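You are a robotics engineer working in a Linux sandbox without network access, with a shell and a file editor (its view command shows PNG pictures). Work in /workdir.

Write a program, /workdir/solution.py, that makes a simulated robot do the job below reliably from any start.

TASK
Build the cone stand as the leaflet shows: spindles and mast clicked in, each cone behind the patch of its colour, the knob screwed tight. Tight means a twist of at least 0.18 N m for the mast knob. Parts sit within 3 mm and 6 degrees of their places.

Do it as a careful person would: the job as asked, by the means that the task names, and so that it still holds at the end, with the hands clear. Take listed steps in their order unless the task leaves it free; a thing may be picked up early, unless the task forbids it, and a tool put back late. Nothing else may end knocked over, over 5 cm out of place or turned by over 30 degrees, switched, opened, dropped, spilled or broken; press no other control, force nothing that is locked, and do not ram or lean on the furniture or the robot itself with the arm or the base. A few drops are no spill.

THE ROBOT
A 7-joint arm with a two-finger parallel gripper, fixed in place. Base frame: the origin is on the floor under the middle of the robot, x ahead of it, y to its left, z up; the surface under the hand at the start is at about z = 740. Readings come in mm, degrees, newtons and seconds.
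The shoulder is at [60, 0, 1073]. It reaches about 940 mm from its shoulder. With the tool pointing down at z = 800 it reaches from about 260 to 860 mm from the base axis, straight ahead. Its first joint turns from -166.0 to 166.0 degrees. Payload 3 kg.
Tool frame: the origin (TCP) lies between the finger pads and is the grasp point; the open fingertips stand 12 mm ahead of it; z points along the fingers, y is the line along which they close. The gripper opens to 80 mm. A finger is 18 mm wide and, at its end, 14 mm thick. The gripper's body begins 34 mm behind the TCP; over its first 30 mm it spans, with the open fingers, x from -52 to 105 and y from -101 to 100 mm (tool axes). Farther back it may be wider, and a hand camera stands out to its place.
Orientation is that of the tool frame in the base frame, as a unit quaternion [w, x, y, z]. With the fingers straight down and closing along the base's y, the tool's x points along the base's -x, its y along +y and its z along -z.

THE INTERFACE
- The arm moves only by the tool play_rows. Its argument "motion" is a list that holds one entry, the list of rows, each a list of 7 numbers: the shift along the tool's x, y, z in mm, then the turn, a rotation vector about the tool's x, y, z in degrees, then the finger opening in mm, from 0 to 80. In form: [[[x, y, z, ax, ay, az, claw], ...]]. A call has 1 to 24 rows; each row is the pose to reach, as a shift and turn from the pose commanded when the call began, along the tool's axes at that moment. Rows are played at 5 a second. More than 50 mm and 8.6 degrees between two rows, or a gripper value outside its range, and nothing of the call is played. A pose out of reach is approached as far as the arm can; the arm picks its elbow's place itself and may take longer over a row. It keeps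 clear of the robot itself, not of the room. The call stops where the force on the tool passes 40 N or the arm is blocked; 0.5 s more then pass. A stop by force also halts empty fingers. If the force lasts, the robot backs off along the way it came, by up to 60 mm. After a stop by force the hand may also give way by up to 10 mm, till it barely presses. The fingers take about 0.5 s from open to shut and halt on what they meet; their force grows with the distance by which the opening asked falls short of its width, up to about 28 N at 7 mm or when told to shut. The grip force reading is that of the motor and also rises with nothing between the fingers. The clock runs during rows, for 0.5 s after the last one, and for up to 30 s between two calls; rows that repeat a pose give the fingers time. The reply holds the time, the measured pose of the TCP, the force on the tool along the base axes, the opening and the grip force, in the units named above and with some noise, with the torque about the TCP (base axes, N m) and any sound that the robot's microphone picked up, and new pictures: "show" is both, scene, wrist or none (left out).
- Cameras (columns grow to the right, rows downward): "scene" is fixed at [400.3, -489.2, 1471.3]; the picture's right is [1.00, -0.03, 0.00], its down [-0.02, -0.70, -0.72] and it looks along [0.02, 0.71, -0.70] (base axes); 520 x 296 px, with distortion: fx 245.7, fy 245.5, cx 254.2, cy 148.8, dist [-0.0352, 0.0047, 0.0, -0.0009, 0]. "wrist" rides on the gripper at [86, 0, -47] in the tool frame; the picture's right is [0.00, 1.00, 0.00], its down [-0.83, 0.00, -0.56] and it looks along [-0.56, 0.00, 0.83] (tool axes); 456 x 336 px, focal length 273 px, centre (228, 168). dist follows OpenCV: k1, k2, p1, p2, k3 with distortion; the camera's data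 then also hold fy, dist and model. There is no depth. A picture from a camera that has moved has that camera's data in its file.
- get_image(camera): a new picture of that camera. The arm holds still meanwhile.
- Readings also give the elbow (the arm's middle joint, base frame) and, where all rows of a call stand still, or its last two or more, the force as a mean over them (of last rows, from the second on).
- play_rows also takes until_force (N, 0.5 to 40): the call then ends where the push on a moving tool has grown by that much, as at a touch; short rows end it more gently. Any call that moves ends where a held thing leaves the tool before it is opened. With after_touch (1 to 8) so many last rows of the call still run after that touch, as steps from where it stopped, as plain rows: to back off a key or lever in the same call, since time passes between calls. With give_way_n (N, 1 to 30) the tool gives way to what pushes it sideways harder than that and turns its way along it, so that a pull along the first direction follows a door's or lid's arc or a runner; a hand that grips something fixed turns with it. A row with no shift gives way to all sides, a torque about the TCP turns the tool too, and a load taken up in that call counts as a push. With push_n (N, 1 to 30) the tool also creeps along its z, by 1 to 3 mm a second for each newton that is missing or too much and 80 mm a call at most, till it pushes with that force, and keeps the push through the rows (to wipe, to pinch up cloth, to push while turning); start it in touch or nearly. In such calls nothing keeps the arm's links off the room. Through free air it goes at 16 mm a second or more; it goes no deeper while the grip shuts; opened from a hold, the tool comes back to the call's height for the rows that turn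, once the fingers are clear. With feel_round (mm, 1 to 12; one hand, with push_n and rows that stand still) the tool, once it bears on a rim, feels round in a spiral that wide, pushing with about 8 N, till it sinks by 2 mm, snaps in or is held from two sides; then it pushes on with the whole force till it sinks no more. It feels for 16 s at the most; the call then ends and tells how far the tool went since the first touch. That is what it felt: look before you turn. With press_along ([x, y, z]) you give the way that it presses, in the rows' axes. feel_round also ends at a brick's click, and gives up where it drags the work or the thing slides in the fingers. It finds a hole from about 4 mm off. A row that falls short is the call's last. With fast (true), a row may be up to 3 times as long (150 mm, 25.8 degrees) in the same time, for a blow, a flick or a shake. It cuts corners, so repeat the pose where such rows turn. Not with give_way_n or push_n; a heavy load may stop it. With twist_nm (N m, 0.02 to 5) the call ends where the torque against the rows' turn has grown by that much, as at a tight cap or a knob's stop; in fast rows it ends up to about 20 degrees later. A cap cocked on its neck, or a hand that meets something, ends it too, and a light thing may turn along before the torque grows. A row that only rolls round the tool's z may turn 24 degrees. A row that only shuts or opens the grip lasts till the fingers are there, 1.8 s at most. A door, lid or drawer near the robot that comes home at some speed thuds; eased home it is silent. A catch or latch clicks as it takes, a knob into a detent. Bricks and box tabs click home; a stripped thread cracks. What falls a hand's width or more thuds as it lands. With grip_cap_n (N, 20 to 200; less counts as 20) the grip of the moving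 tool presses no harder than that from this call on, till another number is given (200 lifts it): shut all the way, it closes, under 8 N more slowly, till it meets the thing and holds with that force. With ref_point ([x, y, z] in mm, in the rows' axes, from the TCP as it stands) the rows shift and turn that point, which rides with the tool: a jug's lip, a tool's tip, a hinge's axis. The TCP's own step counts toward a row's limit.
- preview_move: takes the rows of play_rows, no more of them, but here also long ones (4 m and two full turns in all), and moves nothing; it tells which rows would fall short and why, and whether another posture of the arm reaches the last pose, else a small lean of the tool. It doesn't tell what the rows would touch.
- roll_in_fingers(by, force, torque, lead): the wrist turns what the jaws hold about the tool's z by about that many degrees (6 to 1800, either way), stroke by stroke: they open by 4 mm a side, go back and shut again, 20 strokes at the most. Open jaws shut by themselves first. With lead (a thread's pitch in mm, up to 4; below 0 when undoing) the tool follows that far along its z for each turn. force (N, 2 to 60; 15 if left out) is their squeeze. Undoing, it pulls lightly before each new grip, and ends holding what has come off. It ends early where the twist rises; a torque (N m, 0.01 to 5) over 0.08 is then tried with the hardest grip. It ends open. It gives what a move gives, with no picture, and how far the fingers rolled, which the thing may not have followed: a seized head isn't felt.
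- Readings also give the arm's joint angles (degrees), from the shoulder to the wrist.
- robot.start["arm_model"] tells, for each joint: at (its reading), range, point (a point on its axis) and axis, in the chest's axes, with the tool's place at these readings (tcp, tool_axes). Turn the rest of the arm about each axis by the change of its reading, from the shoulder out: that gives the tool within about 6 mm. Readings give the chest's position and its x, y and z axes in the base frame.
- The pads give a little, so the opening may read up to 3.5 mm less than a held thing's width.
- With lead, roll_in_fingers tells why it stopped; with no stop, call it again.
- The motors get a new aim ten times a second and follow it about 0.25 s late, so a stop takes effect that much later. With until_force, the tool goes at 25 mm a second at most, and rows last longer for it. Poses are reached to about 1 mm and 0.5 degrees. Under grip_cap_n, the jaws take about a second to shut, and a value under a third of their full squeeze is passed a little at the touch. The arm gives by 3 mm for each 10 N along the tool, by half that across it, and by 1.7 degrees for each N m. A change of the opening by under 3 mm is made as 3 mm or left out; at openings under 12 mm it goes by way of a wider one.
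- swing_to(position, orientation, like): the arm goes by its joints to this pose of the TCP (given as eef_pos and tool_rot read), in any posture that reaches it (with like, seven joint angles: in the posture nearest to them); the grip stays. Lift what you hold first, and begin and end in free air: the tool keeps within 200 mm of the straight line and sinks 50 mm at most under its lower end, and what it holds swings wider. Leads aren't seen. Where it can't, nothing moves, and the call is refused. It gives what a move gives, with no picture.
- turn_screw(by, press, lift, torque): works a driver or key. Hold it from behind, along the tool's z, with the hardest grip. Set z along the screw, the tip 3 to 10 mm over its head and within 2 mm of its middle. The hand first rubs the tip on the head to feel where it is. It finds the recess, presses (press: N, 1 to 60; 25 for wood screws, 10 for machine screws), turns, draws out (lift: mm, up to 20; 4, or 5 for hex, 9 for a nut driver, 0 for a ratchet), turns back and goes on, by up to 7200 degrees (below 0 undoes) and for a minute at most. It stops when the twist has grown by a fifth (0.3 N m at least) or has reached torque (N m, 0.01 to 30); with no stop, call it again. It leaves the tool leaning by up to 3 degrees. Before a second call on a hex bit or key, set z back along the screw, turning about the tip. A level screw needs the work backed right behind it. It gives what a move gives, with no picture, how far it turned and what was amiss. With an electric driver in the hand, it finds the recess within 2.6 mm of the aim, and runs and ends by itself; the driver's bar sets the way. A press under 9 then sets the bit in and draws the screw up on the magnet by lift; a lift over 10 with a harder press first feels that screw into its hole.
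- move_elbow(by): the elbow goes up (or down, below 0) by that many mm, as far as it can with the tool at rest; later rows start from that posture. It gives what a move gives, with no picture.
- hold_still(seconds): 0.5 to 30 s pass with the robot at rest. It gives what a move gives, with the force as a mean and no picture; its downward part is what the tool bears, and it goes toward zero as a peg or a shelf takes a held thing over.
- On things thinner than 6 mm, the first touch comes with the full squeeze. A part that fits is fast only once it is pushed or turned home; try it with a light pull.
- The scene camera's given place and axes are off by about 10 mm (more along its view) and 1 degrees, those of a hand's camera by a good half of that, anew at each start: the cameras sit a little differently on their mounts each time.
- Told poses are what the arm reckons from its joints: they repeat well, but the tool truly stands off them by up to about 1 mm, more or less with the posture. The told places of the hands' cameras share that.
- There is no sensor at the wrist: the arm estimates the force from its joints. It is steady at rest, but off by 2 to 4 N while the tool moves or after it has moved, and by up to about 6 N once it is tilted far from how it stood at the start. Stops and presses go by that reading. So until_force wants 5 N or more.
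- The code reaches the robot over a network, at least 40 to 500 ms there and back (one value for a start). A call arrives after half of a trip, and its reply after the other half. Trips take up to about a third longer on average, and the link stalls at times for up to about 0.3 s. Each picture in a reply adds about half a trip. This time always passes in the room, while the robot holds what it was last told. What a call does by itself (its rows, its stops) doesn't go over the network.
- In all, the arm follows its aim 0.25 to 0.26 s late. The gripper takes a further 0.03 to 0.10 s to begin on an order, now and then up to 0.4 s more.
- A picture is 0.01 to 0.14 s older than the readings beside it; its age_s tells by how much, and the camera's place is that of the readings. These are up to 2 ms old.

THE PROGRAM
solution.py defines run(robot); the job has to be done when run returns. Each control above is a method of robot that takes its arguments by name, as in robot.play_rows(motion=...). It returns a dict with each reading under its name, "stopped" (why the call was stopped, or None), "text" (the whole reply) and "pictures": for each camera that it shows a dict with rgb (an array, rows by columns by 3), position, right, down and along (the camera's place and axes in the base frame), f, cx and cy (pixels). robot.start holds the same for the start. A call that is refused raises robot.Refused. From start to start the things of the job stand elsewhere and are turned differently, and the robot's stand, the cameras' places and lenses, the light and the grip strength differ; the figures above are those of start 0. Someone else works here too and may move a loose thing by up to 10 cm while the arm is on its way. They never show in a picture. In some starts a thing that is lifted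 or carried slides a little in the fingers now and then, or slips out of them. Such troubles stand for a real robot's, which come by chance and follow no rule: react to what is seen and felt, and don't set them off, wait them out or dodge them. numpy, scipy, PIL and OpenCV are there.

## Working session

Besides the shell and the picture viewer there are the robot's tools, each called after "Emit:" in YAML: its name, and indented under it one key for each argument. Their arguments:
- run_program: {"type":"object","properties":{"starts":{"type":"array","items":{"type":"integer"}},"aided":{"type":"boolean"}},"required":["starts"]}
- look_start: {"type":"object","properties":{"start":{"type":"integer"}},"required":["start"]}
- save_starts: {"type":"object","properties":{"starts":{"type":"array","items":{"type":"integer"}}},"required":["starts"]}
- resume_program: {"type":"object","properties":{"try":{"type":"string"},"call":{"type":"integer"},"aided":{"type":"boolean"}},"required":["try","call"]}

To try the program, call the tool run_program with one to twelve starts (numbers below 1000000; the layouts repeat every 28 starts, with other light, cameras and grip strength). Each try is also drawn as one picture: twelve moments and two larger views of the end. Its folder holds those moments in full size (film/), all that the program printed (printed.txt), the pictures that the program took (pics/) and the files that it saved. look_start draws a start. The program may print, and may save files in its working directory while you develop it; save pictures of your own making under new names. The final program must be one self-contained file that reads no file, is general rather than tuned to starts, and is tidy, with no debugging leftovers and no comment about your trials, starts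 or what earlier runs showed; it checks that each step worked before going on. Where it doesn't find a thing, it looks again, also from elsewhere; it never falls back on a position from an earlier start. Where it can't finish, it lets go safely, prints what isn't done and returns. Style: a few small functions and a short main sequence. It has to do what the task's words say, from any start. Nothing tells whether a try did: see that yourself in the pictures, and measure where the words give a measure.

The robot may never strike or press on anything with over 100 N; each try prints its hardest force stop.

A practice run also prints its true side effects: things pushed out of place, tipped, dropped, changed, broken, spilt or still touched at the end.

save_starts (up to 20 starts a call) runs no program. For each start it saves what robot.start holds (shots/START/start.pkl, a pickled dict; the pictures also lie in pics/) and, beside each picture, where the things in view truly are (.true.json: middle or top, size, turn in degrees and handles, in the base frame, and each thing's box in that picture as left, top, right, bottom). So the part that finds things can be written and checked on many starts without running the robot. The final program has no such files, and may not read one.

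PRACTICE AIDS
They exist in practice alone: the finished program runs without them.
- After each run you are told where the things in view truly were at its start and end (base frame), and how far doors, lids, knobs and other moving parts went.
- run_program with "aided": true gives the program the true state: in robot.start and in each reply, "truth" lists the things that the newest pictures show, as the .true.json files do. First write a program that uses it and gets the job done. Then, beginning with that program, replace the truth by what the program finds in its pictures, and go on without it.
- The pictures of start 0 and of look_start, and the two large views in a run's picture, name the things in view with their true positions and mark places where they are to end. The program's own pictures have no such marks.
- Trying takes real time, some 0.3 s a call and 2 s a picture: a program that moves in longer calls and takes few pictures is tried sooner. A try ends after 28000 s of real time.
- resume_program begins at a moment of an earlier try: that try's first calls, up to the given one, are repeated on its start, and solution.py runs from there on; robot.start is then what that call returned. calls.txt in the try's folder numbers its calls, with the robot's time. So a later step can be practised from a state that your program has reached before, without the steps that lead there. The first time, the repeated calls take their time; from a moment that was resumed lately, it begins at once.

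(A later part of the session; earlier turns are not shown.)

```bash
cd /workdir && cat src/a_geometry.py src/b_parts.py src/c_vision.py
```

```text
"""Builds the cone stand: spindles, dishes, holders, cones, mast, guide bar and knob.

Every thing is a few simple solids. The hand camera finds it by colour and measures it by
fitting the solids' edges; the same solids keep the hand clear of it. Units: mm, degrees, N.
"""
from collections import namedtuple
from contextlib import suppress
from dataclasses import dataclass, replace
from functools import lru_cache
from itertools import islice, product

import cv2
import numpy as np
from scipy.spatial.transform import Rotation

UP = np.array([0., 0., 1.])
SHOULDER = np.array([60., 0., 1073.])
TABLE = 740.


class Trouble(Exception):
    """A step did not work; it may be tried again."""


class Lost(Trouble):
    """A part is not where it was thought to be."""

    def __init__(self, part):
        super().__init__(f'the {part.kind.name} is not where it was')
        self.part = part


# ---------------------------------------------------------------- frames

def frame(place=(0, 0, 0), turn=(0, 0, 0)):
    """A rigid frame from a place and a rotation vector."""
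    result = np.eye(4)
    result[:3, :3] = cv2.Rodrigues(np.radians(np.array(turn, float)))[0]
    result[:3, 3] = place
    return result


def spin(angle):
    return frame(turn=(0, 0, angle))


def raised(pose, height):
    return frame(UP * height) @ pose


def to_world(pose, points):
    return np.asarray(points) @ pose[:3, :3].T + pose[:3, 3]


def to_local(pose, points):
    return (np.asarray(points) - pose[:3, 3]) @ pose[:3, :3]


def length(vectors):
    return np.linalg.norm(vectors, axis=-1)


def heading(vector):
    return np.degrees(np.arctan2(vector[1], vector[0]))


def bearing(place):
    return heading(place[:2] - SHOULDER[:2])


def radius_of(place):
    return length(place[:2] - SHOULDER[:2])


def tilt_of(pose):
    """The angle between a frame's z and the vertical."""
    return np.degrees(np.arccos(np.clip(pose[2, 2], -1, 1)))


def hand_pose(place, yaw, tilt=0):
    """The tool pointing down, then leaning by tilt towards yaw, the way that its camera looks."""
    return frame(place, (0, 0, yaw)) @ frame(turn=(0, 180 - tilt, 0))


# ---------------------------------------------------------------- shapes

Solid = namedtuple('Solid', 'round low high a b x y')


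def peg(low, high, radius, top_radius=None, x=0):
    return Solid(True, low, high, radius, top_radius or radius, x, 0)


def box(low, high, long, wide, x=0, y=0):
    return Solid(False, low, high, long / 2, wide / 2, x, y)


def distance(solids, points):
    """How far points lie outside the solids; negative inside."""
    nearest = np.full(points.shape[:-1], np.inf)
    for s in solids:
        x, y, z = abs(points[..., 0] - s.x), abs(points[..., 1] - s.y), points[..., 2]
        if s.round:
            side = np.hypot(x, y) - s.a - (s.b - s.a) * np.clip((z - s.low) / (s.high - s.low), 0, 1)
        else:
            side = np.maximum(x - s.a, y - s.b)
        nearest = np.minimum(nearest, np.maximum(side, np.maximum(s.low - z, z - s.high)))
    return nearest


def rim(s, z, step):
    """Points round a solid at height z, about step apart, and the tangents there."""
    if s.round:
        radius = np.interp(z, (s.low, s.high), (s.a, s.b))
        angles = np.linspace(0, 2 * np.pi, 6 + int(2 * np.pi * radius / step), endpoint=False)
        way = np.c_[np.cos(angles), np.sin(angles), 0 * angles]
        return radius * way + (s.x, s.y, z), way[:, [1, 0, 2]] * (-1, 1, 0)
    ends = corners(s, z)
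    return joined(segment(ends[k - 1], ends[k], step) for k in range(4))


def corners(s, z):
    return np.array([(s.x + i * s.a, s.y + j * s.b, z) for i, j in ((1, 1), (-1, 1), (-1, -1), (1, -1))])


def segment(start, end, step):
    count = 1 + int(length(end - start) / step)
    shares = (np.arange(count)[:, None] + .5) / count
    return start + shares * (end - start), np.tile((end - start) / length(end - start), (count, 1))


def joined(pieces):
    return tuple(np.concatenate(part) for part in zip(*pieces))


def edges(s, eye, step):
    """The rims and the sides of a solid as seen from eye: points and tangents."""
    if s.round:
        towards = eye[:2] - (s.x, s.y)
        radius = s.a + (s.b - s.a) * (eye[2] - s.low) / (s.high - s.low)
        angles = np.radians(heading(towards)) + np.arccos(np.clip(radius / length(towards), -1, 1)) * np.array([-1, 1])
        way = np.c_[np.cos(angles), np.sin(angles), 0 * angles]
        sides = zip(s.a * way + (s.x, s.y, s.low), s.b * way + (s.x, s.y, s.high))
    else:
        sides = zip(corners(s, s.low), corners(s, s.high))
    return joined([rim(s, s.low, step), rim(s, s.high, step)] + [segment(a, b, step) for a, b in sides])


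@lru_cache(maxsize=None)
def skin(solids):
    """Points all over the solids."""
    points = []
    for s in solids:
        step = max(5, min(s.a + s.b, s.high - s.low) / 15)
        points += [rim(s, z, step)[0] for z in np.linspace(s.low, s.high, 2 + int((s.high - s.low) / step))]
        xs, ys = (np.linspace(-half, half, 2 + int(2 * half / step)) for half in (s.b if s.round else s.a, s.b))
        top = np.array([(s.x + x, s.y + y, s.high) for x in xs for y in ys])
        points.append(top[distance([s], top) < .01])
    return np.concatenate(points)


# ---------------------------------------------------------------- the things

@dataclass(frozen=True)
class Kind:
    name: str
    colour: object       # what the first solid looks like: a word, or (hue, spread, least saturation)
    solids: tuple
    marks: tuple = ()    # holes and prints on faces that look up, or at height 0 down
    stand: tuple = ()    # the wooden fixture in which it waits on its board
    repeat: int = 0      # the turn about its axis after which it is the same; 0 if round
    rests: tuple = (0,)  # the tilts at which it may be found
    leans: tuple = ()    # more tilts, with one end up on something
    lays: tuple = (0,)   # the tilts at which it may be put down
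    grip: float = 0      # where it is held, above its foot
    width: float = 0     # how thick it is there
    seat: float = 0      # the height of its foot in the finished stand
    entry: float = 0     # how far above its seat it meets its hole or pin
    slack: float = 0     # how far it may be left to slide home by itself

    @property
    def long(self):
        return bool(self.stand) or self.repeat == 180


SLOTS = (-118, -48, 48, 118)
PATCHES = tuple(box(14, 14, 32.2, 14.2, x, -38.9) for x in SLOTS)
PLATE = box(0, 14, 300.2, 97.9)
BASE = Kind('base', 'white',
            (PLATE, box(14, 39.6, 22.5, 22.5), *(peg(14, 29, 10.7, x=x) for x in SLOTS)),
            (box(39.7, 39.7, 13, 13), *(peg(29.2, 29.2, 4.4, x=x) for x in SLOTS), *PATCHES),
            repeat=360, grip=33, width=22.6)
PROPPED = (42, 54, 66, 74, 82, 98, 106, 114, 126, 138)
SPINDLE = Kind('spindle', 'steel', (peg(0, 80, 4),), stand=(peg(0, 21, 10.9),),
               rests=(0, 90), leans=PROPPED, lays=(90,), grip=68, width=8, seat=14, entry=16)
DISH = Kind('dish', 'dark', (peg(0, 8.7, 28),), (peg(1.7, 1.7, 4.2), peg(0, 0, 4.2)),
            leans=(-70, -50, -30, 30, 50, 70), lays=(0, 70), grip=5.5, width=56, seat=30, entry=64, slack=48)
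HOLDER = Kind('holder', (16, 8, .5), (peg(0, 35, 14.5, 10.6),), (peg(35, 35, 4.4), peg(0, 0, 4.4)),
              rests=(0, 96, 180), lays=(0, 96, 110), grip=25, width=25, seat=33, entry=61, slack=45)
CONE = Kind('cone', None, (peg(11.4, 89, 25.5, 18.2), peg(0, 3.7, 21.6), peg(89, 99.6, 9.1)),
            (peg(99.6, 99.6, 6.9), peg(0, 0, 16)),
            rests=(0, 95), leans=(45, 60, 75), lays=(0, 95), grip=80, width=40, seat=33, entry=61, slack=21)
MAST = Kind('mast', 'dull steel', (box(0, 165, 12.1, 12.1), box(165, 176.5, 7.8, 7.8), peg(176.5, 184.5, 2.5)),
            stand=(box(0, 28, 29.5, 29.5),), repeat=90,
            rests=(0, 90), leans=PROPPED, lays=(90,), grip=155, width=12, seat=14, entry=26)
STUD = replace(MAST, solids=MAST.solids[1:])
BAR = Kind('guide bar', (178, 16, .35), (box(0, 12, 260, 18),),
           (box(12, 12, 9.1, 9.1), *(peg(12, 12, 5, x=x) for x in SLOTS)),
           repeat=180, leans=(-36, -24, -14, -6, 6, 14, 24, 36), grip=7, width=18, seat=179, entry=20)
KNOB = Kind('knob', (357, 9, .5), (peg(9.5, 19.7, 14.4), peg(0, 9.5, 9)), (peg(0, 0, 2.6),),
            rests=(0, 52, 90, 180), lays=(0, 15, 105), grip=19, width=29, seat=192, entry=7, slack=5)
LEAFLET = Kind('leaflet', 'white', (box(0, 310, 3, 430),))
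EASEL = (box(-20, 310, 180, 450, x=94),)  # the room under and behind the leaflet
BOARD_HEIGHT = 8
WOOD = (32, 13, .25)
TIGHT = .26  # N m for the knob, with a margin over the 0.18 asked for


def resting(kind, tilt, ground):
    """The pose of a thing that lies at a tilt on the ground, with its first solid over the origin."""
    pose = frame(turn=(0, tilt, 0))
    pose[:2, 3] = -to_world(pose, skin(kind.solids[:1])).mean(0)[:2]
    return raised(pose, ground - to_world(pose, skin(kind.solids))[:, 2].min())


def end_for_end(kind, pose):
    return pose @ frame(kind.solids[0].high * UP, (0, 180, 0))


class Thing:
    """A thing at a pose; its origin is the middle of its foot."""

    def __init__(self, kind, pose, in_stand=False):
        self.kind, self.pose, self.in_stand = kind, pose, in_stand

    @property
    def solids(self):
        return self.kind.solids + (self.kind.stand if self.in_stand else ())

    @property
    def middle(self):
        return to_world(self.pose, UP * max(s.high for s in self.solids) / 2)

    def points(self):
        return to_world(self.pose, skin(self.solids))

    def distance(self, points):
        return distance(self.solids, to_local(self.pose, points))


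FINGERTIP = 12.5


def fingers(gap, stroke=0):
    """The two fingers in the tool's frame, with the space that each sweeps as it opens by stroke."""
    return tuple(box(low, high, 18, thick + stroke, y=side * (gap + thick + stroke) / 2)
                 for side in (-1, 1) for low, high, thick in ((-8, FINGERTIP, 14), (-34, -8, 26)))


PAD = (box(-5.6, 11.4, 17, 80),)
PALM = (box(-100, -34, 64, 202), box(-100, -34, 158, 70, x=27), box(-260, -100, 110, 110))
WRIST = (peg(-62, 62, 62), peg(-38, 62, 50, x=80))  # with the forearm's bulge, which is on its left


# ---------------------------------------------------------------- seeing

CELL = 2.
GAMMA = 2.2
GLIMPSE = .15  # a view that shows less of a thing is of no use in measuring it
STEELY = .78   # how much a rod that is really there looks like steel
STEELS = ('steel', 'dull steel')
ACROSS = np.array([-1, 1, -.4, -.2, 0, .2, .4])  # in widths of a rod: beside it, then on it


class Camera:
    """What all pictures share: how the camera sits off its told mount, and its white."""

    def __init__(self):
        self.error = np.eye(4)
        self.white = np.ones(3, np.float32)


class View:
    """One picture of the hand camera."""

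    def __init__(self, picture, camera, tool, gap):
        self.rgb, self.camera, self.tool, self.gap = picture['rgb'], camera, tool, gap
        self.image = self.rgb.astype(np.float32)
        self.smooth = cv2.GaussianBlur(self.image, (0, 0), .8)
        self.blinds = []  # the corners of what rides with the hand and hides the room
        for s in fingers(gap - 2, 2):
            s = s._replace(a=s.a + 2)
            self.blinds.append(to_world(tool, np.r_[corners(s, s.low), corners(s, s.high + 2)]))
        self.told = frame(picture['position'])
        self.told[:3, :3] = Rotation.from_matrix(np.c_[picture['right'], picture['down'], picture['along']]).as_matrix()
        self.f, self.centre = picture['f'], np.array([picture['cx'], picture['cy']]) - .5

    @property
    def pose(self):
        return self.told @ self.camera.error

    def project(self, points):
        seen = to_local(self.pose, points)
        return self.f * seen[..., :2] / np.maximum(seen[..., 2:], 1) + self.centre

    def free(self, known=()):
        """The pixels that the hand, and any known convex pieces, leave free."""
        mask = np.zeros(self.rgb.shape[:2], np.uint8)
        mask[3:-3, 3:-3] = 1
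        for piece in (*self.blinds, *known):
            hull = cv2.convexHull(self.project(piece).astype(np.int32))
            cv2.fillConvexPoly(mask, hull, 0)
            cv2.polylines(mask, [hull], True, 0, 3)
        return mask

    def shows(self, points):
        return sample(self.free(), self.project(points)[None])[0] > 0

    def share(self, thing):
        """How much of a thing lies in the free part of the picture."""
        return self.shows(thing.points()[::7]).mean()

    def likeness(self, colour):
        """How much each pixel looks like the colour, from 0 to 1."""
        balanced = self.smooth / self.camera.white
        hue, saturation, value = cv2.split(cv2.cvtColor(balanced, cv2.COLOR_RGB2HSV))
        value /= np.percentile(value[::4, ::4], 90)
        green = (balanced[..., 1] - balanced[..., 0]) / (balanced[..., 1] + 1)
        if colour in STEELS:
            grounds = np.float32([cv2.medianBlur(self.rgb, size) for size in (31, 61)])
            contrast = (length(self.image - grounds) / (length(grounds) + 30)).max(0)
            grey = ramp(saturation, .42, .28) if colour == 'steel' else ramp(saturation, .5, .36) * ramp(value, 1, .8)
            return ramp(contrast, .08, .2) * grey
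        if colour == 'white':
            return ramp(saturation, .3, .2) * ramp(value, .45, .65) * ramp(green, .05, .02)
        if colour == 'dark':
            return ramp(saturation, .4, .25) * ramp(value, .7, .5)
        if colour == 'board':
            return ramp(green, .015, .04) * ramp(saturation, .35, .28) * ramp(value, .25, .4)
        middle, spread, least = colour
        return ramp(abs((hue - middle + 180) % 360 - 180), 1.5 * spread, .75 * spread) * ramp(saturation, least - .1, least + .05)


def ramp(values, nothing, full):
    return np.clip((values - nothing) / (full - nothing), 0, 1)


def sample(image, pixels, how=cv2.INTER_NEAREST):
    return cv2.remap(image, pixels.astype(np.float32), None, how)


def hidden(points, eye, things, start=.8):
    """Which points the things hide from eye."""
    way = (eye - points) / length(eye - points)[:, None]
    rays = points + way * (start + np.linspace(0, 1, 40) ** 1.7 * 180)[:, None, None]
    covered = np.zeros(len(points), bool)
    for thing in things:
        if thing.distance(rays[::3, ::5]).min() < 25:
            covered |= (thing.distance(rays) < -.1).any(0)
    return covered


def outline(thing, view, others):
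    """The edges of a thing that a view should show: points and tangents in the thing's frame."""
    eye = view.pose[:3, 3]
    local = to_local(thing.pose, eye)
    step = max(2.5, length(eye - thing.middle) / 70)
    pieces = [(edges(s, local, step * (1 + max(s.a, s.b) / 50)), .8) for s in thing.solids]
    pieces += [(rim(s, s.high, step), 10) for s in thing.kind.marks
               if (local[2] - s.high if s.high else -local[2]) > .25 * length(local)]
    points, tangents = joined(piece for piece, _ in pieces)
    start = np.concatenate([np.full(len(piece[0]), start) for piece, start in pieces])
    keep = view.shows(to_world(thing.pose, points))
    if keep.any():
        world = to_world(thing.pose, points[keep])
        world += (start[keep] - .8)[:, None] * (eye - world) / length(eye - world)[:, None]
        keep[keep] = ~hidden(world, eye, [thing, *others])
    return points[keep], tangents[keep]


def nearest_edges(view, points, tangents, span):
    """Looks across each model edge for the picture's edge: where it is, its normal, whether there is one."""
    pixels = view.project(points)
    along = view.project(points + .1 * tangents) - pixels
    normals = along[:, ::-1] * (1, -1) / (length(along)[:, None] + 1e-9)
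    steps = np.arange(-span - 1.5, span + 1.6, .25)
    profile = sample(view.image, pixels[:, None] + normals[:, None] * steps[:, None], cv2.INTER_CUBIC).clip(0)
    light = profile ** GAMMA
    slope, steps = length(light[:, 4:] - light[:, :-4]), steps[2:-2]
    slope /= GAMMA * (profile.mean((1, 2))[:, None] + 10) ** (GAMMA - 1)
    peak = slope >= cv2.dilate(slope, np.ones((1, 7)))
    best = np.argmax(peak * np.sqrt(slope) * np.exp(-(steps / span) ** 2) * (abs(steps) <= span), axis=1)
    strength = slope[np.arange(len(best)), best]
    weights = (abs(steps - steps[best, None]) <= 1) * np.maximum(slope - strength[:, None] / 2, 0) + 1e-9
    return pixels + normals * ((weights @ steps) / weights.sum(1))[:, None], normals, (strength > 8) & (best > 0)


def misfit(view, points, pixels, normals, axes):
    """Edge distances in pixels, and how they change as the thing moves about axes or the camera on its mount."""
    seen = to_local(view.pose, points)
    pull = view.f / seen[:, 2:] * np.c_[normals, -(normals * seen[:, :2]).sum(1) / seen[:, 2]]
    push = pull @ view.pose[:3, :3].T @ axes[:3, :3]
    change = np.c_[push, np.radians(np.cross(to_local(axes, points), push)), -pull, -np.radians(np.cross(seen, pull))]
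    return ((view.project(points) - pixels) * normals).sum(1), change


def fit(thing, views, others, doubt, spans=(5, 3, 2), axes=None, mount=(0,) * 6):
    """Moves a thing onto its edges in the views; returns the share of its edges that are then met.

    doubt says how far it may be off along and about axes (upright ones at its middle if left out),
    mount the same for the camera on its mount.
    """
    axes = frame(thing.middle) if axes is None else axes
    start, camera = np.linalg.inv(axes) @ thing.pose, views[0].camera
    error, scale, moved = camera.error, np.r_[doubt, mount], np.zeros(12)
    others = [other for other in others if other is not thing]
    views = [view for view in views if view.share(thing) > GLIMPSE]
    for stage, span in enumerate(spans):
        if stage in (0, len(spans) - 1):
            models = [(view, *outline(thing, view, others)) for view in views]
            models = [model for model in models if len(model[1]) > 7]
        if not models:
            return 0
        found = [nearest_edges(view, to_world(thing.pose, points), tangents @ thing.pose[:3, :3].T, span)
                 for view, points, tangents in models]
        there = np.concatenate([edge[2] for edge in found])
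        for _ in range(4):
            off, change = joined(misfit(view, to_world(thing.pose, points), *edge[:2], axes)
                                 for (view, points, _), edge in zip(models, found))
            weights, change = there / (1 + (off / (span / 4)) ** 2) / 2, change * scale
            moved -= np.linalg.solve(change.T * weights @ change + np.eye(12), change.T @ (weights * off) + moved)
            shifts = (moved * scale).reshape(4, 3)
            thing.pose, camera.error = axes @ frame(*shifts[:2]) @ start, error @ frame(*shifts[2:])
    leeway = np.concatenate([np.full(len(points), .5 + .35 * view.f / length(view.pose[:3, 3] - thing.middle))
                             for view, points, _ in models])
    return np.sum(there & (abs(off) < leeway)) / (len(off) + 8)


def steel_along(view, axes, kind):
    """How much each point on the axes of rods looks like steel: paler than both its sides, or a shade off white ones."""
    across = np.cross(axes[:, -1:] - axes[:, :1], view.pose[:3, 3] - axes[:, :1])
    strips = axes[:, :, None] + (across / length(across)[..., None])[:, :, None] * kind.width * ACROSS[:, None]
    pixels = view.project(strips).reshape(len(axes), -1, 2)
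    colours = sample(view.smooth, pixels, cv2.INTER_LINEAR).reshape(strips.shape) / view.camera.white + 4
    shade = colours.mean(-1)
    tint = colours / shade[..., None] - 1
    side, inside = tint[:, :, :2, None], tint[:, :, None, 2:]
    paler = ramp(((side - inside) * side).sum(-1) / (length(side) ** 2 + .002), .2, .6)
    shaded = ramp(abs(shade[:, :, None, 2:] / shade[:, :, :2, None] - 1), .05, .2) * ramp(length(side), .09, .05)
    grey = ramp(length(inside) - length(side) / 2, .12, .06)
    gleam = shade[..., 3:6].max(-1) / shade[..., [2, 6]].mean(-1) if kind.solids[0].round else 2
    return (grey * np.maximum(paler, shaded)).min(2).mean(-1) * ramp(gleam, .95, 1.2)


def trace(rod, views, others, doubt):
    """Moves a rod, whose gleam would pass for an edge, onto the steel in the views; returns how well it covers it."""
    views = [view for view in views if view.share(rod) > GLIMPSE]
    if not views:
        return 0
    heights = np.r_[-6, -2, rod.kind.solids[-1].high + np.array([2, 6]), np.linspace(1, rod.kind.solids[0].high - 1, 20)]
    line, signs = to_world(rod.pose, heights[:, None] * UP) - rod.middle, np.sign(np.arange(len(heights)) - 3.5)
    mean, spread, dice = np.zeros(6), np.array(doubt, float), np.random.default_rng(0)
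    for _ in range(10):
        moves = mean + spread * dice.normal(size=(120, 6))
        axes = rod.middle + moves[:, None, :3] + line @ Rotation.from_rotvec(-moves[:, 3:], degrees=True).as_matrix()
        best = moves[np.argsort(sum(steel_along(view, axes, rod.kind) @ signs for view in views))[-15:]]
        mean, spread = best.mean(0), (spread + 2 * best.std(0)) / 3
    rod.pose = frame(rod.middle + mean[:3], mean[3:]) @ frame(-rod.middle) @ rod.pose
    axis = to_world(rod.pose, heights[:, None] * UP)
    seen = np.array([view.shows(axis) & ~hidden(axis, view.pose[:3, 3], others, rod.kind.width) for view in views])
    steel = seen * np.concatenate([steel_along(view, axis[None], rod.kind) for view in views])
    on, beyond = steel[:, 4:].sum() / (seen[:, 4:].sum() + 4), steel[:, [0, 3]].sum() / (seen[:, [0, 3]].sum() + 2)
    return (on - beyond / 2) / STEELY


class Tally:
    """What the views agree on: how much each place over a square of the table looks like a colour."""

    def __init__(self, views, colour, centre, radius, known=()):
        self.views, self.corner, self.size = views, np.asarray(centre)[:2] - radius, int(2 * radius / CELL)
        self.maps = [np.dstack([view.likeness(colour), np.ones_like(view.image[..., 0])]) * view.free(known)[..., None]
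                     for view in views]

    def level(self, z):
        total = np.zeros((self.size, self.size, 2), np.float32)
        for view, both in zip(self.views, self.maps):
            lens = np.array([[view.f, 0, view.centre[0]], [0, view.f, view.centre[1]], [0, 0, 1]])
            plane = np.array([[CELL, 0, self.corner[0]], [0, CELL, self.corner[1]], [0, 0, z], [0, 0, 1]])
            total += cv2.warpPerspective(both, lens @ np.linalg.inv(view.pose)[:3] @ plane, total.shape[:2],
                                         flags=cv2.INTER_LINEAR | cv2.WARP_INVERSE_MAP)
        return total[..., 0] / np.maximum(total[..., 1], 1.5)

    def guesses(self, body, lies, most):
        """The likeliest poses of a solid that lies in one of these ways, turned about the vertical, with their votes."""
        best, which, poses = np.zeros((self.size,) * 2), np.zeros((self.size,) * 2, int), []
        for lie in lies:
            points = to_world(lie, skin((body,)))
            radius, level = length(points[:, :2]).max(), abs(np.sin(2 * np.radians(tilt_of(lie)))) < .24
            shares = (.3, .6, .9) if level else np.arange(.1, 1, .16)
            heights = np.interp(shares, (0, 1), (points[:, 2].min(), points[:, 2].max()))
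            levels = [self.level(z) for z in heights]
            cells = np.arange(-int(radius / CELL) - 7, int(radius / CELL) + 8) * CELL
            grid = np.stack(np.meshgrid(cells, cells, heights), -1)
            for yaw in np.arange(0, 180, np.clip(400 / radius, 4, 15)) if 0 < tilt_of(lie) < 180 or radius > 50 else [0]:
                outside = distance([body], to_local(spin(yaw) @ lie, grid))
                inner, ring = outside < 0, (outside > 4) & (outside < 12)
                kernel = (inner / inner.sum() - ring / ring.sum()).astype(np.float32)
                score = sum(cv2.filter2D(level, -1, kernel[..., k]) for k, level in enumerate(levels))
                which[score > best], best = len(poses), np.maximum(best, score)
                poses.append(spin(yaw) @ lie)
        peaks = np.argwhere((best > .2) & (best == cv2.dilate(best, np.ones((15, 15)))))
        for row, column in sorted(peaks, key=lambda peak: -best[tuple(peak)])[:most]:
            yield best[row, column], frame((*self.corner + CELL * np.array([column, row]), 0)) @ poses[which[row, column]]
```

```bash
cd /workdir && cat src/d_scene.py src/e_arm.py
```

```text
# ---------------------------------------------------------------- the scene

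BASE_DOUBT = (10, 10, 5, 0, 0, 5)
MOUNT_DOUBT = (6, 6, 6, 1, 1, 1)
WORK_RADIUS = 980
NEARBY = 300


def colours_at(views, spots):
    """The colours of spots in all views that show them, each with its brightest channel at one."""
    colours = np.concatenate([sample(view.image, view.project(spots)[None])[0][view.shows(spots)] for view in views])
    if not len(colours):
        return np.ones((1, 3), np.float32)
    colours = colours[colours.max(1) <= max(250, np.percentile(colours.max(1), 20))]
    return colours / (colours.max(1, keepdims=True) + 1e-3)


def overlap(one, other):
    """Whether two things take up the same place."""
    return min(other.distance(one.middle), one.distance(other.middle)) < 3 or (other.distance(one.points()) < -2).mean() > .1


def is_fallen_rod(thing):
    return bool(thing.kind.stand and tilt_of(thing.pose) > 20)


def turned_about_middle(thing, turn):
    return frame(thing.middle, turn) @ frame(-thing.middle) @ thing.pose


Find = namedtuple('Find', 'quality vote thing')


def ranked(finds):
    return sorted(finds, key=lambda find: -find.quality - find.vote / 2)


class Scene:
    """What is known to be on the table."""

    def __init__(self):
        self.camera = Camera()
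        self.base, self.table = None, TABLE
        self.boards, self.fixed, self.loose = [], [], []
        self.mounted = []  # pairs of a part and its pose on the base
        self.missing = []  # the kind of each part that has yet to be found
        self.refuted = []  # parts that seemed to be there, but that the fingers did not get
        self.shunned = []  # poses of the tool at which something went wrong

    def things(self, without=None):
        """Everything that stands higher than the boards."""
        for part, seat in self.mounted:
            part.pose = self.base.pose @ seat
        everything = [self.base, *self.fixed, *self.loose, *(part for part, _ in self.mounted)]
        return [thing for thing in everything if thing is not None and thing is not without]

    def ground(self, points, margin=0):
        """The height of the table, the board or the base's plate under points."""
        heights = np.full(points.shape[:-1], self.table)
        for slab in (*self.boards, self.base) if self.base else ():
            s, local = slab.solids[0], abs(to_local(slab.pose, points))
            heights[(local[..., 0] < s.a + margin) & (local[..., 1] < s.b + margin)] = self.table + s.high
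        return heights

    def spots(self):
        """Places on a grid that lie between the things, and so are sure to be on the table or a board."""
        points = np.concatenate([thing.points() for thing in self.boards + self.things()])
        feet = cv2.convexHull(points[points[:, 2] < self.table + 2, :2].astype(np.float32))
        grid = np.array([(x, y, 0.) for x in range(-990, 991, 30) for y in range(-990, 991, 30)
                         if cv2.pointPolygonTest(feet, (x, y), True) > 30])
        grid[:, 2] = self.ground(grid)
        return grid[grid[:, 2] < self.table + PLATE.high]

    def find_base(self, views, centre, radius, mount=(0,) * 6):
        """Finds the plate by its outline, and by its patches which way round it stands."""
        plate, error = replace(BASE, solids=(PLATE,), marks=(), repeat=180), self.camera.error
        patches = [(patch.x, patch.y, patch.high) for patch in PATCHES]
        for _, pose in Tally(views, 'white', centre, radius).guesses(PLATE, [frame(self.table * UP)], 3):
            base = Thing(plate, pose)
            fit(base, views, self.things(self.base), BASE_DOUBT, (20, 14, 10, 7, 5), mount=mount)
            ways = base.pose, base.pose @ spin(180)
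            base = Thing(BASE, min(ways, key=lambda way: colours_at(views, to_world(way, patches)).min(1).mean()))
            if fit(base, views, self.things(self.base), BASE_DOUBT, (5, 3, 2, 2), mount=mount) > .4:
                self.base = base
                return True
            self.camera.error = error
        return False

    def learn_colours(self, views):
        """Takes white from the base; returns the kind of cone that belongs behind each patch."""
        def colour(spots):
            return np.median(colours_at(views, to_world(self.base.pose, spots)), axis=0)

        self.camera.white = colour([(x, y, 14) for x in range(-130, 131, 20) for y in (-22, 25, 38)])
        cones = {}
        for patch in PATCHES:
            paint = colour([(patch.x + x, patch.y, 14) for x in (-9, 0, 9)]) / self.camera.white
            hue, saturation, _ = cv2.cvtColor(paint[None, None], cv2.COLOR_RGB2HSV)[0, 0]
            cones[patch.x] = replace(CONE, colour=(hue + 3, 12, .3) if saturation > .15 else 'white')
        return cones

    def find_boards(self, views, radius):
        tally = Tally(views, 'board', self.base.middle, radius)
        green = (tally.level(self.table + BOARD_HEIGHT) > .4).astype(np.uint8)
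        green = cv2.morphologyEx(green, cv2.MORPH_OPEN, np.ones((4, 4)))
        for contour in cv2.findContours(green, cv2.RETR_EXTERNAL, cv2.CHAIN_APPROX_NONE)[0]:
            middle, size, yaw = cv2.minAreaRect(contour)
            place = np.r_[tally.corner + CELL * np.array(middle), self.table]
            if cv2.contourArea(contour) * CELL ** 2 > 15000 and radius_of(place) < WORK_RADIUS:
                kind = Kind('board', 'board', (box(0, BOARD_HEIGHT, *(CELL * np.array(size))),))
                self.boards.append(Thing(kind, frame(place, (0, 0, yaw))))

    def find_leaflet(self, views, radius):
        """Finds the leaflet, a white sheet that leans back, by its lower part, so that the hand can keep off it."""
        tally, heights, best = Tally(views, 'white', self.base.middle, radius), np.array([0, 25, 55]), .2
        levels = [cv2.resize(tally.level(self.table + z), None, fx=.5, fy=.5, interpolation=cv2.INTER_AREA)
                  for z in heights]
        cells = np.arange(-66, 67) * 2 * CELL
        grid = np.stack(np.meshgrid(cells, cells, heights), -1)
        places = tally.corner + 2 * CELL * (np.dstack(np.indices(levels[0].shape)[::-1]) + .25)
        near = np.min([length(places - thing.middle[:2]) for thing in self.things()], axis=0) < 330
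        near &= length(places - SHOULDER[:2]) > 600
        for yaw in bearing(self.base.middle) + np.arange(-60, 91, 1.5):
            lean = spin(yaw) @ frame(turn=(0, 30, 0))
            behind, across, _ = np.moveaxis(to_local(lean, grid), -1, 0)
            beyond = abs(across) - LEAFLET.solids[0].b
            sheet = (abs(behind - 6) < 6) & (beyond < 0)
            around = (abs(behind - 6) < 6) & (abs(beyond - 15) < 15) | (abs(behind + 8) < 8) & (beyond < 0) & (heights == 0)
            kernel = (sheet / sheet.sum() - around / around.sum()).astype(np.float32)
            score = sum(cv2.filter2D(level, -1, kernel[..., k]) for k, level in enumerate(levels))[near]
            leaflet = Thing(LEAFLET, frame((*places[near][score.argmax()], self.table)) @ lean)
            if score.max() > best and all(leaflet.distance(thing.points()).min() > 0
                                          for thing in (self.base, *self.loose)):
                best, self.fixed = score.max(), [leaflet]

    def adjust(self, thing, views, doubt, spans):
        """Fits a thing to the views in the way that suits it; returns how well they then show it."""
        if thing.kind is SPINDLE and is_fallen_rod(thing):
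            return trace(thing, views, self.things(thing), doubt)
        return fit(thing, views, self.things(thing), doubt, spans)

    def measure(self, thing, views):
        """Fits a loose thing; if it fits as well when laid on the ground in one of its ways, it is laid so."""
        lean = 0 if thing.in_stand else 5
        quality = self.adjust(thing, views, (3, 3, 3, lean, lean, 10), (3, 2, 2))
        free, tilt, axis = thing.pose, tilt_of(thing.pose), np.cross(UP, thing.pose[:3, 2])
        rest = min(thing.kind.rests, key=lambda rest: abs(rest - tilt))
        thing.pose = turned_about_middle(thing, axis / (length(axis) + 1e-9) * (rest - tilt))
        levels = self.table, self.table + BOARD_HEIGHT, self.ground(thing.points()).max()
        sink = min((thing.points()[:, 2].min() - level for level in levels), key=abs)
        if is_fallen_rod(thing):
            sink = thing.points()[:, 2].min() - self.ground(thing.middle)
        if abs(rest - tilt) < 6 and abs(sink) < (8 if is_fallen_rod(thing) else 4):
            thing.pose, propped = raised(thing.pose, -sink), self.may_lie(Thing(thing.kind, free), 4)
            laid = self.adjust(thing, views, (3, 3, .3, 0, 0, 5), (3, 2))
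            if laid > quality - (.05 if propped else .25) and self.may_lie(thing, 4):
                return laid
        thing.pose = free
        return quality

    def examine(self, thing, views):
        """Measures a thing from a rough guess; at the edge of a board or of the plate it may lean."""
        guess = thing.pose
        if not is_fallen_rod(thing):
            fit(thing, views, self.things(thing), (8, 8, 4, 0, 0, 15), (10, 7, 5))
        elif trace(thing, views, self.things(thing), (8, 8, 5, 7, 7, 7)) < .3:
            return 0
        starts, results = [thing.pose], []
        if thing.kind is DISH and tilt_of(guess) < 20 and np.ptp(self.ground(thing.points())) > 0:
            middle = np.r_[thing.middle[:2], self.ground(thing.points()).max() + 4]
            starts += [frame(middle, 15 * spin(angle)[:3, 0]) @ frame(-4.4 * UP) for angle in range(0, 360, 45)]
        elif thing.kind is MAST:
            ways = [raised(thing.pose, -4), raised(end_for_end(MAST, thing.pose), -4)] if is_fallen_rod(thing) else starts
            slides = (-12, 0, 12) if is_fallen_rod(thing) else (0,)
            starts = [way @ frame(slide * UP, turn * UP) for way in ways for slide in slides for turn in (0, 30, 60)]
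        elif is_fallen_rod(thing):
            starts.append(guess)
        elif tilt_of(thing.pose) > 20:
            fit(thing, views, self.things(thing), (12, 12, 5, 8, 8, 10), (thing.kind.width // 2, 10, 7, 5))
            starts.append(thing.pose)
        for thing.pose in starts:
            if thing.kind is MAST and not thing.in_stand:
                fit(thing, views, self.things(thing), (8, 8, 4, 4, 4, 4), (10, 7, 5))
            results.append((self.measure(thing, views), thing.pose))
        quality, thing.pose = max(results, key=lambda result: result[0])
        if thing.kind is MAST and is_fallen_rod(thing) and quality > .5 and self.lies_reversed(thing, views):
            return self.measure(thing, views)
        return quality

    def in_sight(self, thing, views):
        """Whether the views should show enough of a thing to tell if it is there."""
        views = [view for view in views if view.share(thing) > GLIMPSE]
        return sum(len(outline(thing, view, self.things(thing))[0]) for view in views) > 60

    def confirm(self, thing, views, least=.45):
        """Corrects a thing's pose from new views; tells whether they show it there."""
        before = thing.pose
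        at_rest = min(abs(tilt_of(before) - rest) for rest in thing.kind.rests) < .5
        doubt = (2, 2, .3, 0, 0, 1) if thing is self.base else (3, 3, .3, 0, 0, 3) if at_rest else (3, 3, 1, 2, 2, 3)
        if self.adjust(thing, views, doubt, (8, 5, 3, 2)) > least:
            return True
        thing.pose = before
        return False

    def lies_reversed(self, part, views):
        """Turns a part end for end if the views show it better so; a mast is told by its stud."""
        others, seen = self.things(part), []
        for pose in (part.pose, end_for_end(part.kind, part.pose)):
            thing = Thing(part.kind, pose)
            quality = fit(thing, views, others, (3, 3, 1, 1, 1, 2), (8, 5, 3, 2))
            if part.kind is MAST:
                quality += fit(Thing(STUD, thing.pose), views, others, (1, 1, 1, 0, 0, 0), (3, 2, 2))
            seen.append((quality, thing.pose))
        (as_thought, _), (turned, pose) = seen
        if turned < max(as_thought + .03, 1.25 if part.kind is MAST else .5):
            return False
        part.pose = pose
        return True

    def standing_guesses(self, kind, views, centre, radius):
        """Where a part may wait upright in a wooden stand, which is easier to make out than the part."""
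        for stand in self.fixed:
            if stand.kind.solids == kind.stand:
                yield .5, Thing(kind, stand.pose)
        for vote, pose in Tally(views, WOOD, centre, radius).guesses(kind.stand[0], [frame((self.table + 7) * UP)], 34):
            thing = Thing(kind, pose, in_stand=True)
            if self.ground(thing.middle) > self.table and self.has_room(thing):
                yield vote, thing

    def guesses(self, kind, tilts, views, centre, radius):
        """Where a loose part may lie at one of the tilts, with the votes for it."""
        grounds = (7,) if not kind.stand else (0, 7, 14) if len(tilts) == 1 else (2, 12)
        lies = [resting(kind, tilt, self.table + ground) for tilt in tilts for ground in grounds]
        tally = Tally(views, kind.colour, centre, radius, self.pieces(kind.colour) if kind.colour in (*STEELS, 'white') else ())
        for vote, pose in tally.guesses(kind.solids[0], lies, 40):
            thing = Thing(kind, pose)
            if kind.stand and len(tilts) == 1:
                thing.pose = raised(pose, np.median(self.ground(thing.points())) - thing.points()[:, 2].min())
            seen = sum(view.share(thing) > .3 for view in views) > 1
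            if seen and radius_of(thing.middle) < WORK_RADIUS and self.has_room(thing) and self.may_lie(thing, 9):
                yield vote, thing
                if not kind.stand and 45 < tilts[0] < 180:
                    yield vote, Thing(kind, turned_about_middle(thing, 180 * UP))

    def pieces(self, colour):
        """What is known to be there and might pass for a thing of a colour, as convex pieces."""
        pieces = [to_world(thing.pose, np.r_[rim(s, s.low, 4)[0], rim(s, s.high, 4)[0]])
                  for thing in self.things() for s in thing.solids + thing.kind.marks if s is not PLATE or colour == 'white']
        for slab in (self.base, *self.boards):
            s = slab.solids[0]
            ends = np.array([corners(s._replace(a=s.a + grow, b=s.b + grow), z) for grow in (-2, 2) for z in (s.low, s.high)])
            pieces += [to_world(slab.pose, np.r_[ends[:, k - 1], ends[:, k]]) for k in range(4) if colour in STEELS]
        return pieces

    def has_room(self, thing):
        """Whether nothing else is known to be where a thing is, but for an empty stand of its own."""
        others = [other for other in self.things() if thing.in_stand or other.kind.solids != thing.kind.stand]
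        return not any(distance(EASEL, to_local(other.pose, thing.middle)) < 0 if other.kind is LEAFLET
                       else overlap(thing, other) for other in others)

    def may_lie(self, thing, margin):
        """Whether a thing is not sunk into the ground, and a long one is borne on both sides of its middle."""
        points = thing.points()
        if not thing.kind.long or thing.kind.stand and tilt_of(thing.pose) < 10:
            return (points[:, 2] - self.ground(points, -12)).min() > -margin - 1
        gaps = [other.distance(points) for other in self.boards + self.things(thing)]
        gaps = np.min([points[:, 2] - self.ground(points, -3), *gaps], axis=0)
        along = to_local(thing.pose, points)[:, 2 if thing.kind.stand else 0]
        return all(abs(half.min()) < margin for half in (gaps[along < along.mean()], gaps[along > along.mean()]))

    def polish(self, thing, views):
        """Tries a thing at poses round the best so far, as the fit may have caught the wrong edges."""
        tries, dice = [(0, thing.pose)], np.random.default_rng(0)
        while len(tries) < (25 if thing.kind is SPINDLE else 80) and tries[0][0] < .72:
            thing.pose = tries[dice.integers(min(3, len(tries)))][1]
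            shift, turn, (slide, roll, _) = dice.uniform(.2, 1.3) * dice.normal(size=(3, 3))
            along = frame(slide * thing.kind.solids[0].high / 8 * UP, 30 * roll * UP)
            thing.pose = frame(5 * shift) @ turned_about_middle(thing, 9 * turn) @ along
            thing.pose = raised(thing.pose, (self.ground(thing.points()) - thing.points()[:, 2]).max())
            score = self.adjust(thing, views, (8, 8, 5, 6, 6, 6), (12, 8, 5, 3, 2)) - self.distrust(thing)
            tries = sorted([*tries, (score, thing.pose)], key=lambda entry: -entry[0])
        thing.pose = tries[0][1]
        return self.examine(thing, views) - self.distrust(thing)

    def candidates(self, kind, views, centre, radius):
        """Examines the likeliest guesses till there are enough good ones; returns all, the best first."""
        tried, count = [], self.missing.count(kind)
        ways = [[tilt] for tilt in kind.rests] + [kind.leans] * bool(kind.leans and radius <= NEARBY)
        searches = [islice(self.guesses(kind, tilts, views, centre, radius), 2 * count + 8) for tilts in ways]
        for guesses in [self.standing_guesses(kind, views, centre, radius)] * bool(kind.stand) + searches:
            for vote, thing in guesses if sum(entry.quality > .65 for entry in tried) < count else ():
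                tried.append(Find(self.examine(thing, views) - self.distrust(thing), vote, thing))
        if sum(entry.quality > .6 for entry in tried) < count:
            for _, vote, thing in ranked(tried)[:count + 3]:
                twin = Thing(kind, thing.pose, thing.in_stand)
                tried.append(Find(self.polish(twin, views), vote, twin))
        return ranked(tried)

    def distrust(self, thing):
        """How much less a find is worth because it cannot be there, has failed before, or is a rod standing free."""
        impossible = not (self.has_room(thing) and self.may_lie(thing, 4))
        balances = bool(thing.kind.stand) and not thing.in_stand and not is_fallen_rod(thing)
        return .35 * impossible + .1 * (balances + sum(overlap(thing, other) for other in self.refuted))

    def find(self, kind, views, centre, radius):
        """Takes up the missing parts of a kind that the views show."""
        for quality, _, thing in self.candidates(kind, views, centre, radius):
            if kind in self.missing and quality > .5 and self.has_room(thing) and self.may_lie(thing, 4):
                self.missing.remove(kind)
                self.loose.append(thing)

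    def find_missing(self, views, centre, radius):
        """Returns the missing parts that it has found in the views."""
        known = len(self.loose)
        for kind in dict.fromkeys(self.missing):
            self.find(kind, views, centre, radius)
        return self.loose[known:]

    def shows_seated(self, part, views):
        """Whether the views show a mounted part at its place."""
        others, seen = self.things(part), Thing(part.kind, part.pose)
        views = [view for view in views if view.share(part) > .4]
        return bool(views) and fit(seen, views, others, (1.5, 1.5, 3, 2, 2, 2), (4, 3, 2)) > .5 and length(seen.middle - part.middle) < 3

    def take_up(self, part):
        """Notes that a part has been taken; its stand stays behind."""
        self.loose.remove(part)
        if part.in_stand:
            self.fixed.append(Thing(replace(part.kind, solids=part.kind.stand), part.pose))
            part.in_stand = False

    def forget(self, part):
        self.loose = [thing for thing in self.loose if thing is not part]
        self.mounted = [pair for pair in self.mounted if pair[0] is not part]
        self.missing.append(part.kind)


# ---------------------------------------------------------------- moving

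REACH = 712       # how far the wrist goes from the shoulder with ease
FULL_REACH = 718  # and at a pinch


def wrist_of(pose):
    """About where the arm's wrist is for a pose of the tool: behind it, and off its axis towards the shoulder."""
    axis, behind = pose[:3, 2], pose[:3, 3] - 207 * pose[:3, 2]
    aside = SHOULDER - behind - (SHOULDER - behind) @ axis * axis
    return behind + 88 * aside / length(aside)


def stretch(pose):
    return length(wrist_of(pose) - SHOULDER)


def polar(pose):
    """A pose of the tool as the arm has it: radius, bearing, height, roll, lean sideways and lean inwards."""
    azimuth = bearing(pose[:3, 3])
    local = spin(-azimuth) @ frame(SHOULDER * (-1, -1, 0)) @ pose
    axis = np.cross(-UP, local[:3, 2])
    lean = axis / (length(axis) + 1e-9) * (180 - tilt_of(local))
    roll = (heading((frame(turn=-lean) @ local)[:3, 1]) + 45) % 360 - 135
    return np.array([local[0, 3], azimuth, local[2, 3], roll, lean[0], lean[1]])


def from_polar(radius, azimuth, height, roll=0, sideways=0, inwards=0):
    return (frame(SHOULDER * (1, 1, 0), (0, 0, azimuth)) @ frame((radius, 0, height), (sideways, inwards, 0))
            @ hand_pose((0, 0, 0), roll))


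def within_reach(pose):
    """The pose, drawn in towards the robot as far as the arm needs."""
    values = polar(pose)
    while stretch(pose) > REACH + 2 and values[0] > 300:
        values[0] -= 2
        pose = from_polar(*values)
    return pose


def row(start, end):
    """The shift and the turn from one pose to another, along the first one's axes."""
    step = np.linalg.inv(start) @ end
    return np.r_[step[:3, 3], Rotation.from_matrix(step[:3, :3]).as_rotvec(degrees=True)]


def apart(one, other):
    """How far two poses differ, with a degree counted as 2 mm."""
    return length(row(one, other) * (1, 1, 1, 2, 2, 2))


def way(start, end, stride=44):
    """Poses that lead round the robot from start to end, each a row's step from the last."""
    first, last = polar(start), polar(end)
    rough = [from_polar(*values) for values in np.linspace(first, last, 7)]
    steps = np.array([row(a, b) for a, b in zip(rough, rough[1:])])
    count = 1 + int(6 * max(length(steps[:, :3]).max(), 6 * length(steps[:, 3:]).max()) / stride)
    return [from_polar(*values) for values in np.linspace(first, last, count + 1)[1:]]


class Arm:
    """The arm with its hand and its camera, and what the hand holds."""

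    def __init__(self, robot, camera):
        self.robot, self.camera = robot, camera
        self.opening, self.clicked, self.cramped = 80, False, False
        self.held, self.in_hand, self.origin = None, None, None  # the part, its pose in the tool's frame and where it lay
        self.take(robot.start)

    def take(self, reply):
        """Takes in the readings of a reply, and notices if the held part has gone."""
        self.reply, self.gap, self.stopped = reply, reply['finger_gap'], reply['stopped']
        self.pose = frame(reply['eef_pos'])
        self.pose[:3, :3] = Rotation.from_quat(np.roll(reply['tool_rot'], -1)).as_matrix()
        self.clicked |= 'snap' in str(reply.get('heard'))
        if self.held:
            part = self.held
            part.pose = self.pose @ self.in_hand
            if self.gap < part.kind.width / 2 or 'left the tool' in str(self.stopped):
                self.held = None
                raise Lost(part)

    def play(self, poses, **options):
        rows = [[*map(float, row(self.pose, pose)), float(self.opening)] for pose in poses]
        try:
            reply = self.robot.play_rows(motion=[rows], **options)
        except self.robot.Refused as refusal:
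            raise Trouble(f'a move was refused ({refusal})')
        self.take(reply)

    def go(self, target):
        """Moves through free air, gently if it carries something."""
        for attempt in range(7):
            if apart(self.pose, target) < (5 if attempt else 1):
                return
            poses = way(self.pose, target, 26 if self.held else 44)[:23]
            self.play(poses + poses[-1:])
            if self.stopped:
                raise Trouble('the arm has met something')
        self.cramped = True
        raise Trouble('the arm does not get there')

    def settle(self, target, tip=(0, 0, 0)):
        """Takes out the last error at a point that rides with the tool."""
        for _ in range(3):
            if length(to_world(self.pose, tip) - to_world(target, tip)) > .35:
                self.play([target] * 2)

    def feel(self, target, force=7):
        """Moves slowly to a pose; tells whether the hand met something on the way."""
        stride = max(1.5, length(row(self.pose, target)[:3]) / 20)
        self.play(way(self.pose, target, stride)[:23] + [target], until_force=force)
        return bool(self.stopped)

    def push(self, force, **options):
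        """Pushes straight down, then eases off."""
        self.play([self.pose] * 10, push_n=force, press_along=[float(-v) for v in self.pose[2, :3]], **options)
        self.play([raised(self.pose, .3 * max(0, self.reply['wrist_force'][2] - 2))] * 2)

    def rise(self, height):
        self.go(within_reach(raised(self.pose, height)))

    def is_twisted(self):
        _, _, shoulder, _, forearm, wrist, _ = self.reply['joint angles']
        return self.cramped or abs(shoulder) > 90 or abs(forearm) > 90 and wrist < 0

    def tend_posture(self):
        """Brings the elbow back up if it has swung aside, and unwinds the arm if shoulder or wrist has turned over."""
        if 30 < abs(self.reply['joint angles'][2]) < 90 and not self.is_twisted():
            self.take(self.robot.move_elbow(by=150))
        if self.is_twisted():
            self.unwind()

    def unwind(self):
        """Swings the arm back into its usual posture, high above the table."""
        self.play(way(self.pose, within_reach(raised(self.pose, max(0, 1100 - self.pose[2, 3]))), 26)[:24])
        azimuth, self.cramped = float(bearing(self.pose[:3, 3])), False
        for radius, height in ((600, 1150), (500, 1250), (700, 1200)) if self.pose[2, 3] > 920 else ():
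            pose = from_polar(radius, azimuth, height, 45)
            turn = np.roll(Rotation.from_matrix(pose[:3, :3]).as_quat(), 1)
            with suppress(self.robot.Refused):
                return self.take(self.robot.swing_to(position=pose[:3, 3].tolist(), orientation=turn.tolist(),
                                                     like=[azimuth, 10, 0, 100, 0, 70, -45]))

    def open(self, opening):
        self.opening = min(80, opening)
        self.play([self.pose] * 2)

    def look(self):
        """Takes a picture, and measures the held part in it."""
        self.play([self.pose] * 2, show='wrist')
        view = View(self.reply['pictures']['wrist'], self.camera, self.pose, self.gap)
        if self.held:
            self.measure_held(view)
            view.blinds.append(np.concatenate([self.held.points() + 1.5 * side * self.pose[:3, 1] for side in (-1, 1)]))
        return view

    def measure_held(self, view):
        """Fits the held part anew if the view clearly shows that it has slid or swung between the fingers."""
        part, down = self.held, -self.pose[2, :3] * (1, 0, 1)
        best = .15 + fit(Thing(part.kind, part.pose), [view], [], (.7, .4, .7, .3, .5, .3), (4, 3, 2), axes=self.pose)
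        if best > .85 or part.kind is SPINDLE or len(outline(part, view, [])[0]) < 30:
            return
        slips = [(slide, 0) for slide in (0, 4, 8, 12, 16)]
        slips += [(0, swing) for swing in (-8, 8, -16, 16, *range(-90, -20, 10), *range(30, 100, 10))]
        start = self.in_hand
        for slide, swing in slips:
            seen = Thing(part.kind, self.pose @ frame(slide * down, (0, swing, 0)) @ start)
            quality = fit(seen, [view], [], (1.5, .4, 1.5, .7, 3, 1), (8, 5, 3, 2), axes=self.pose) - abs(swing) / 400
            if quality > max(best, .58):
                best, part.pose, self.in_hand = quality, seen.pose, np.linalg.inv(self.pose) @ seen.pose
```

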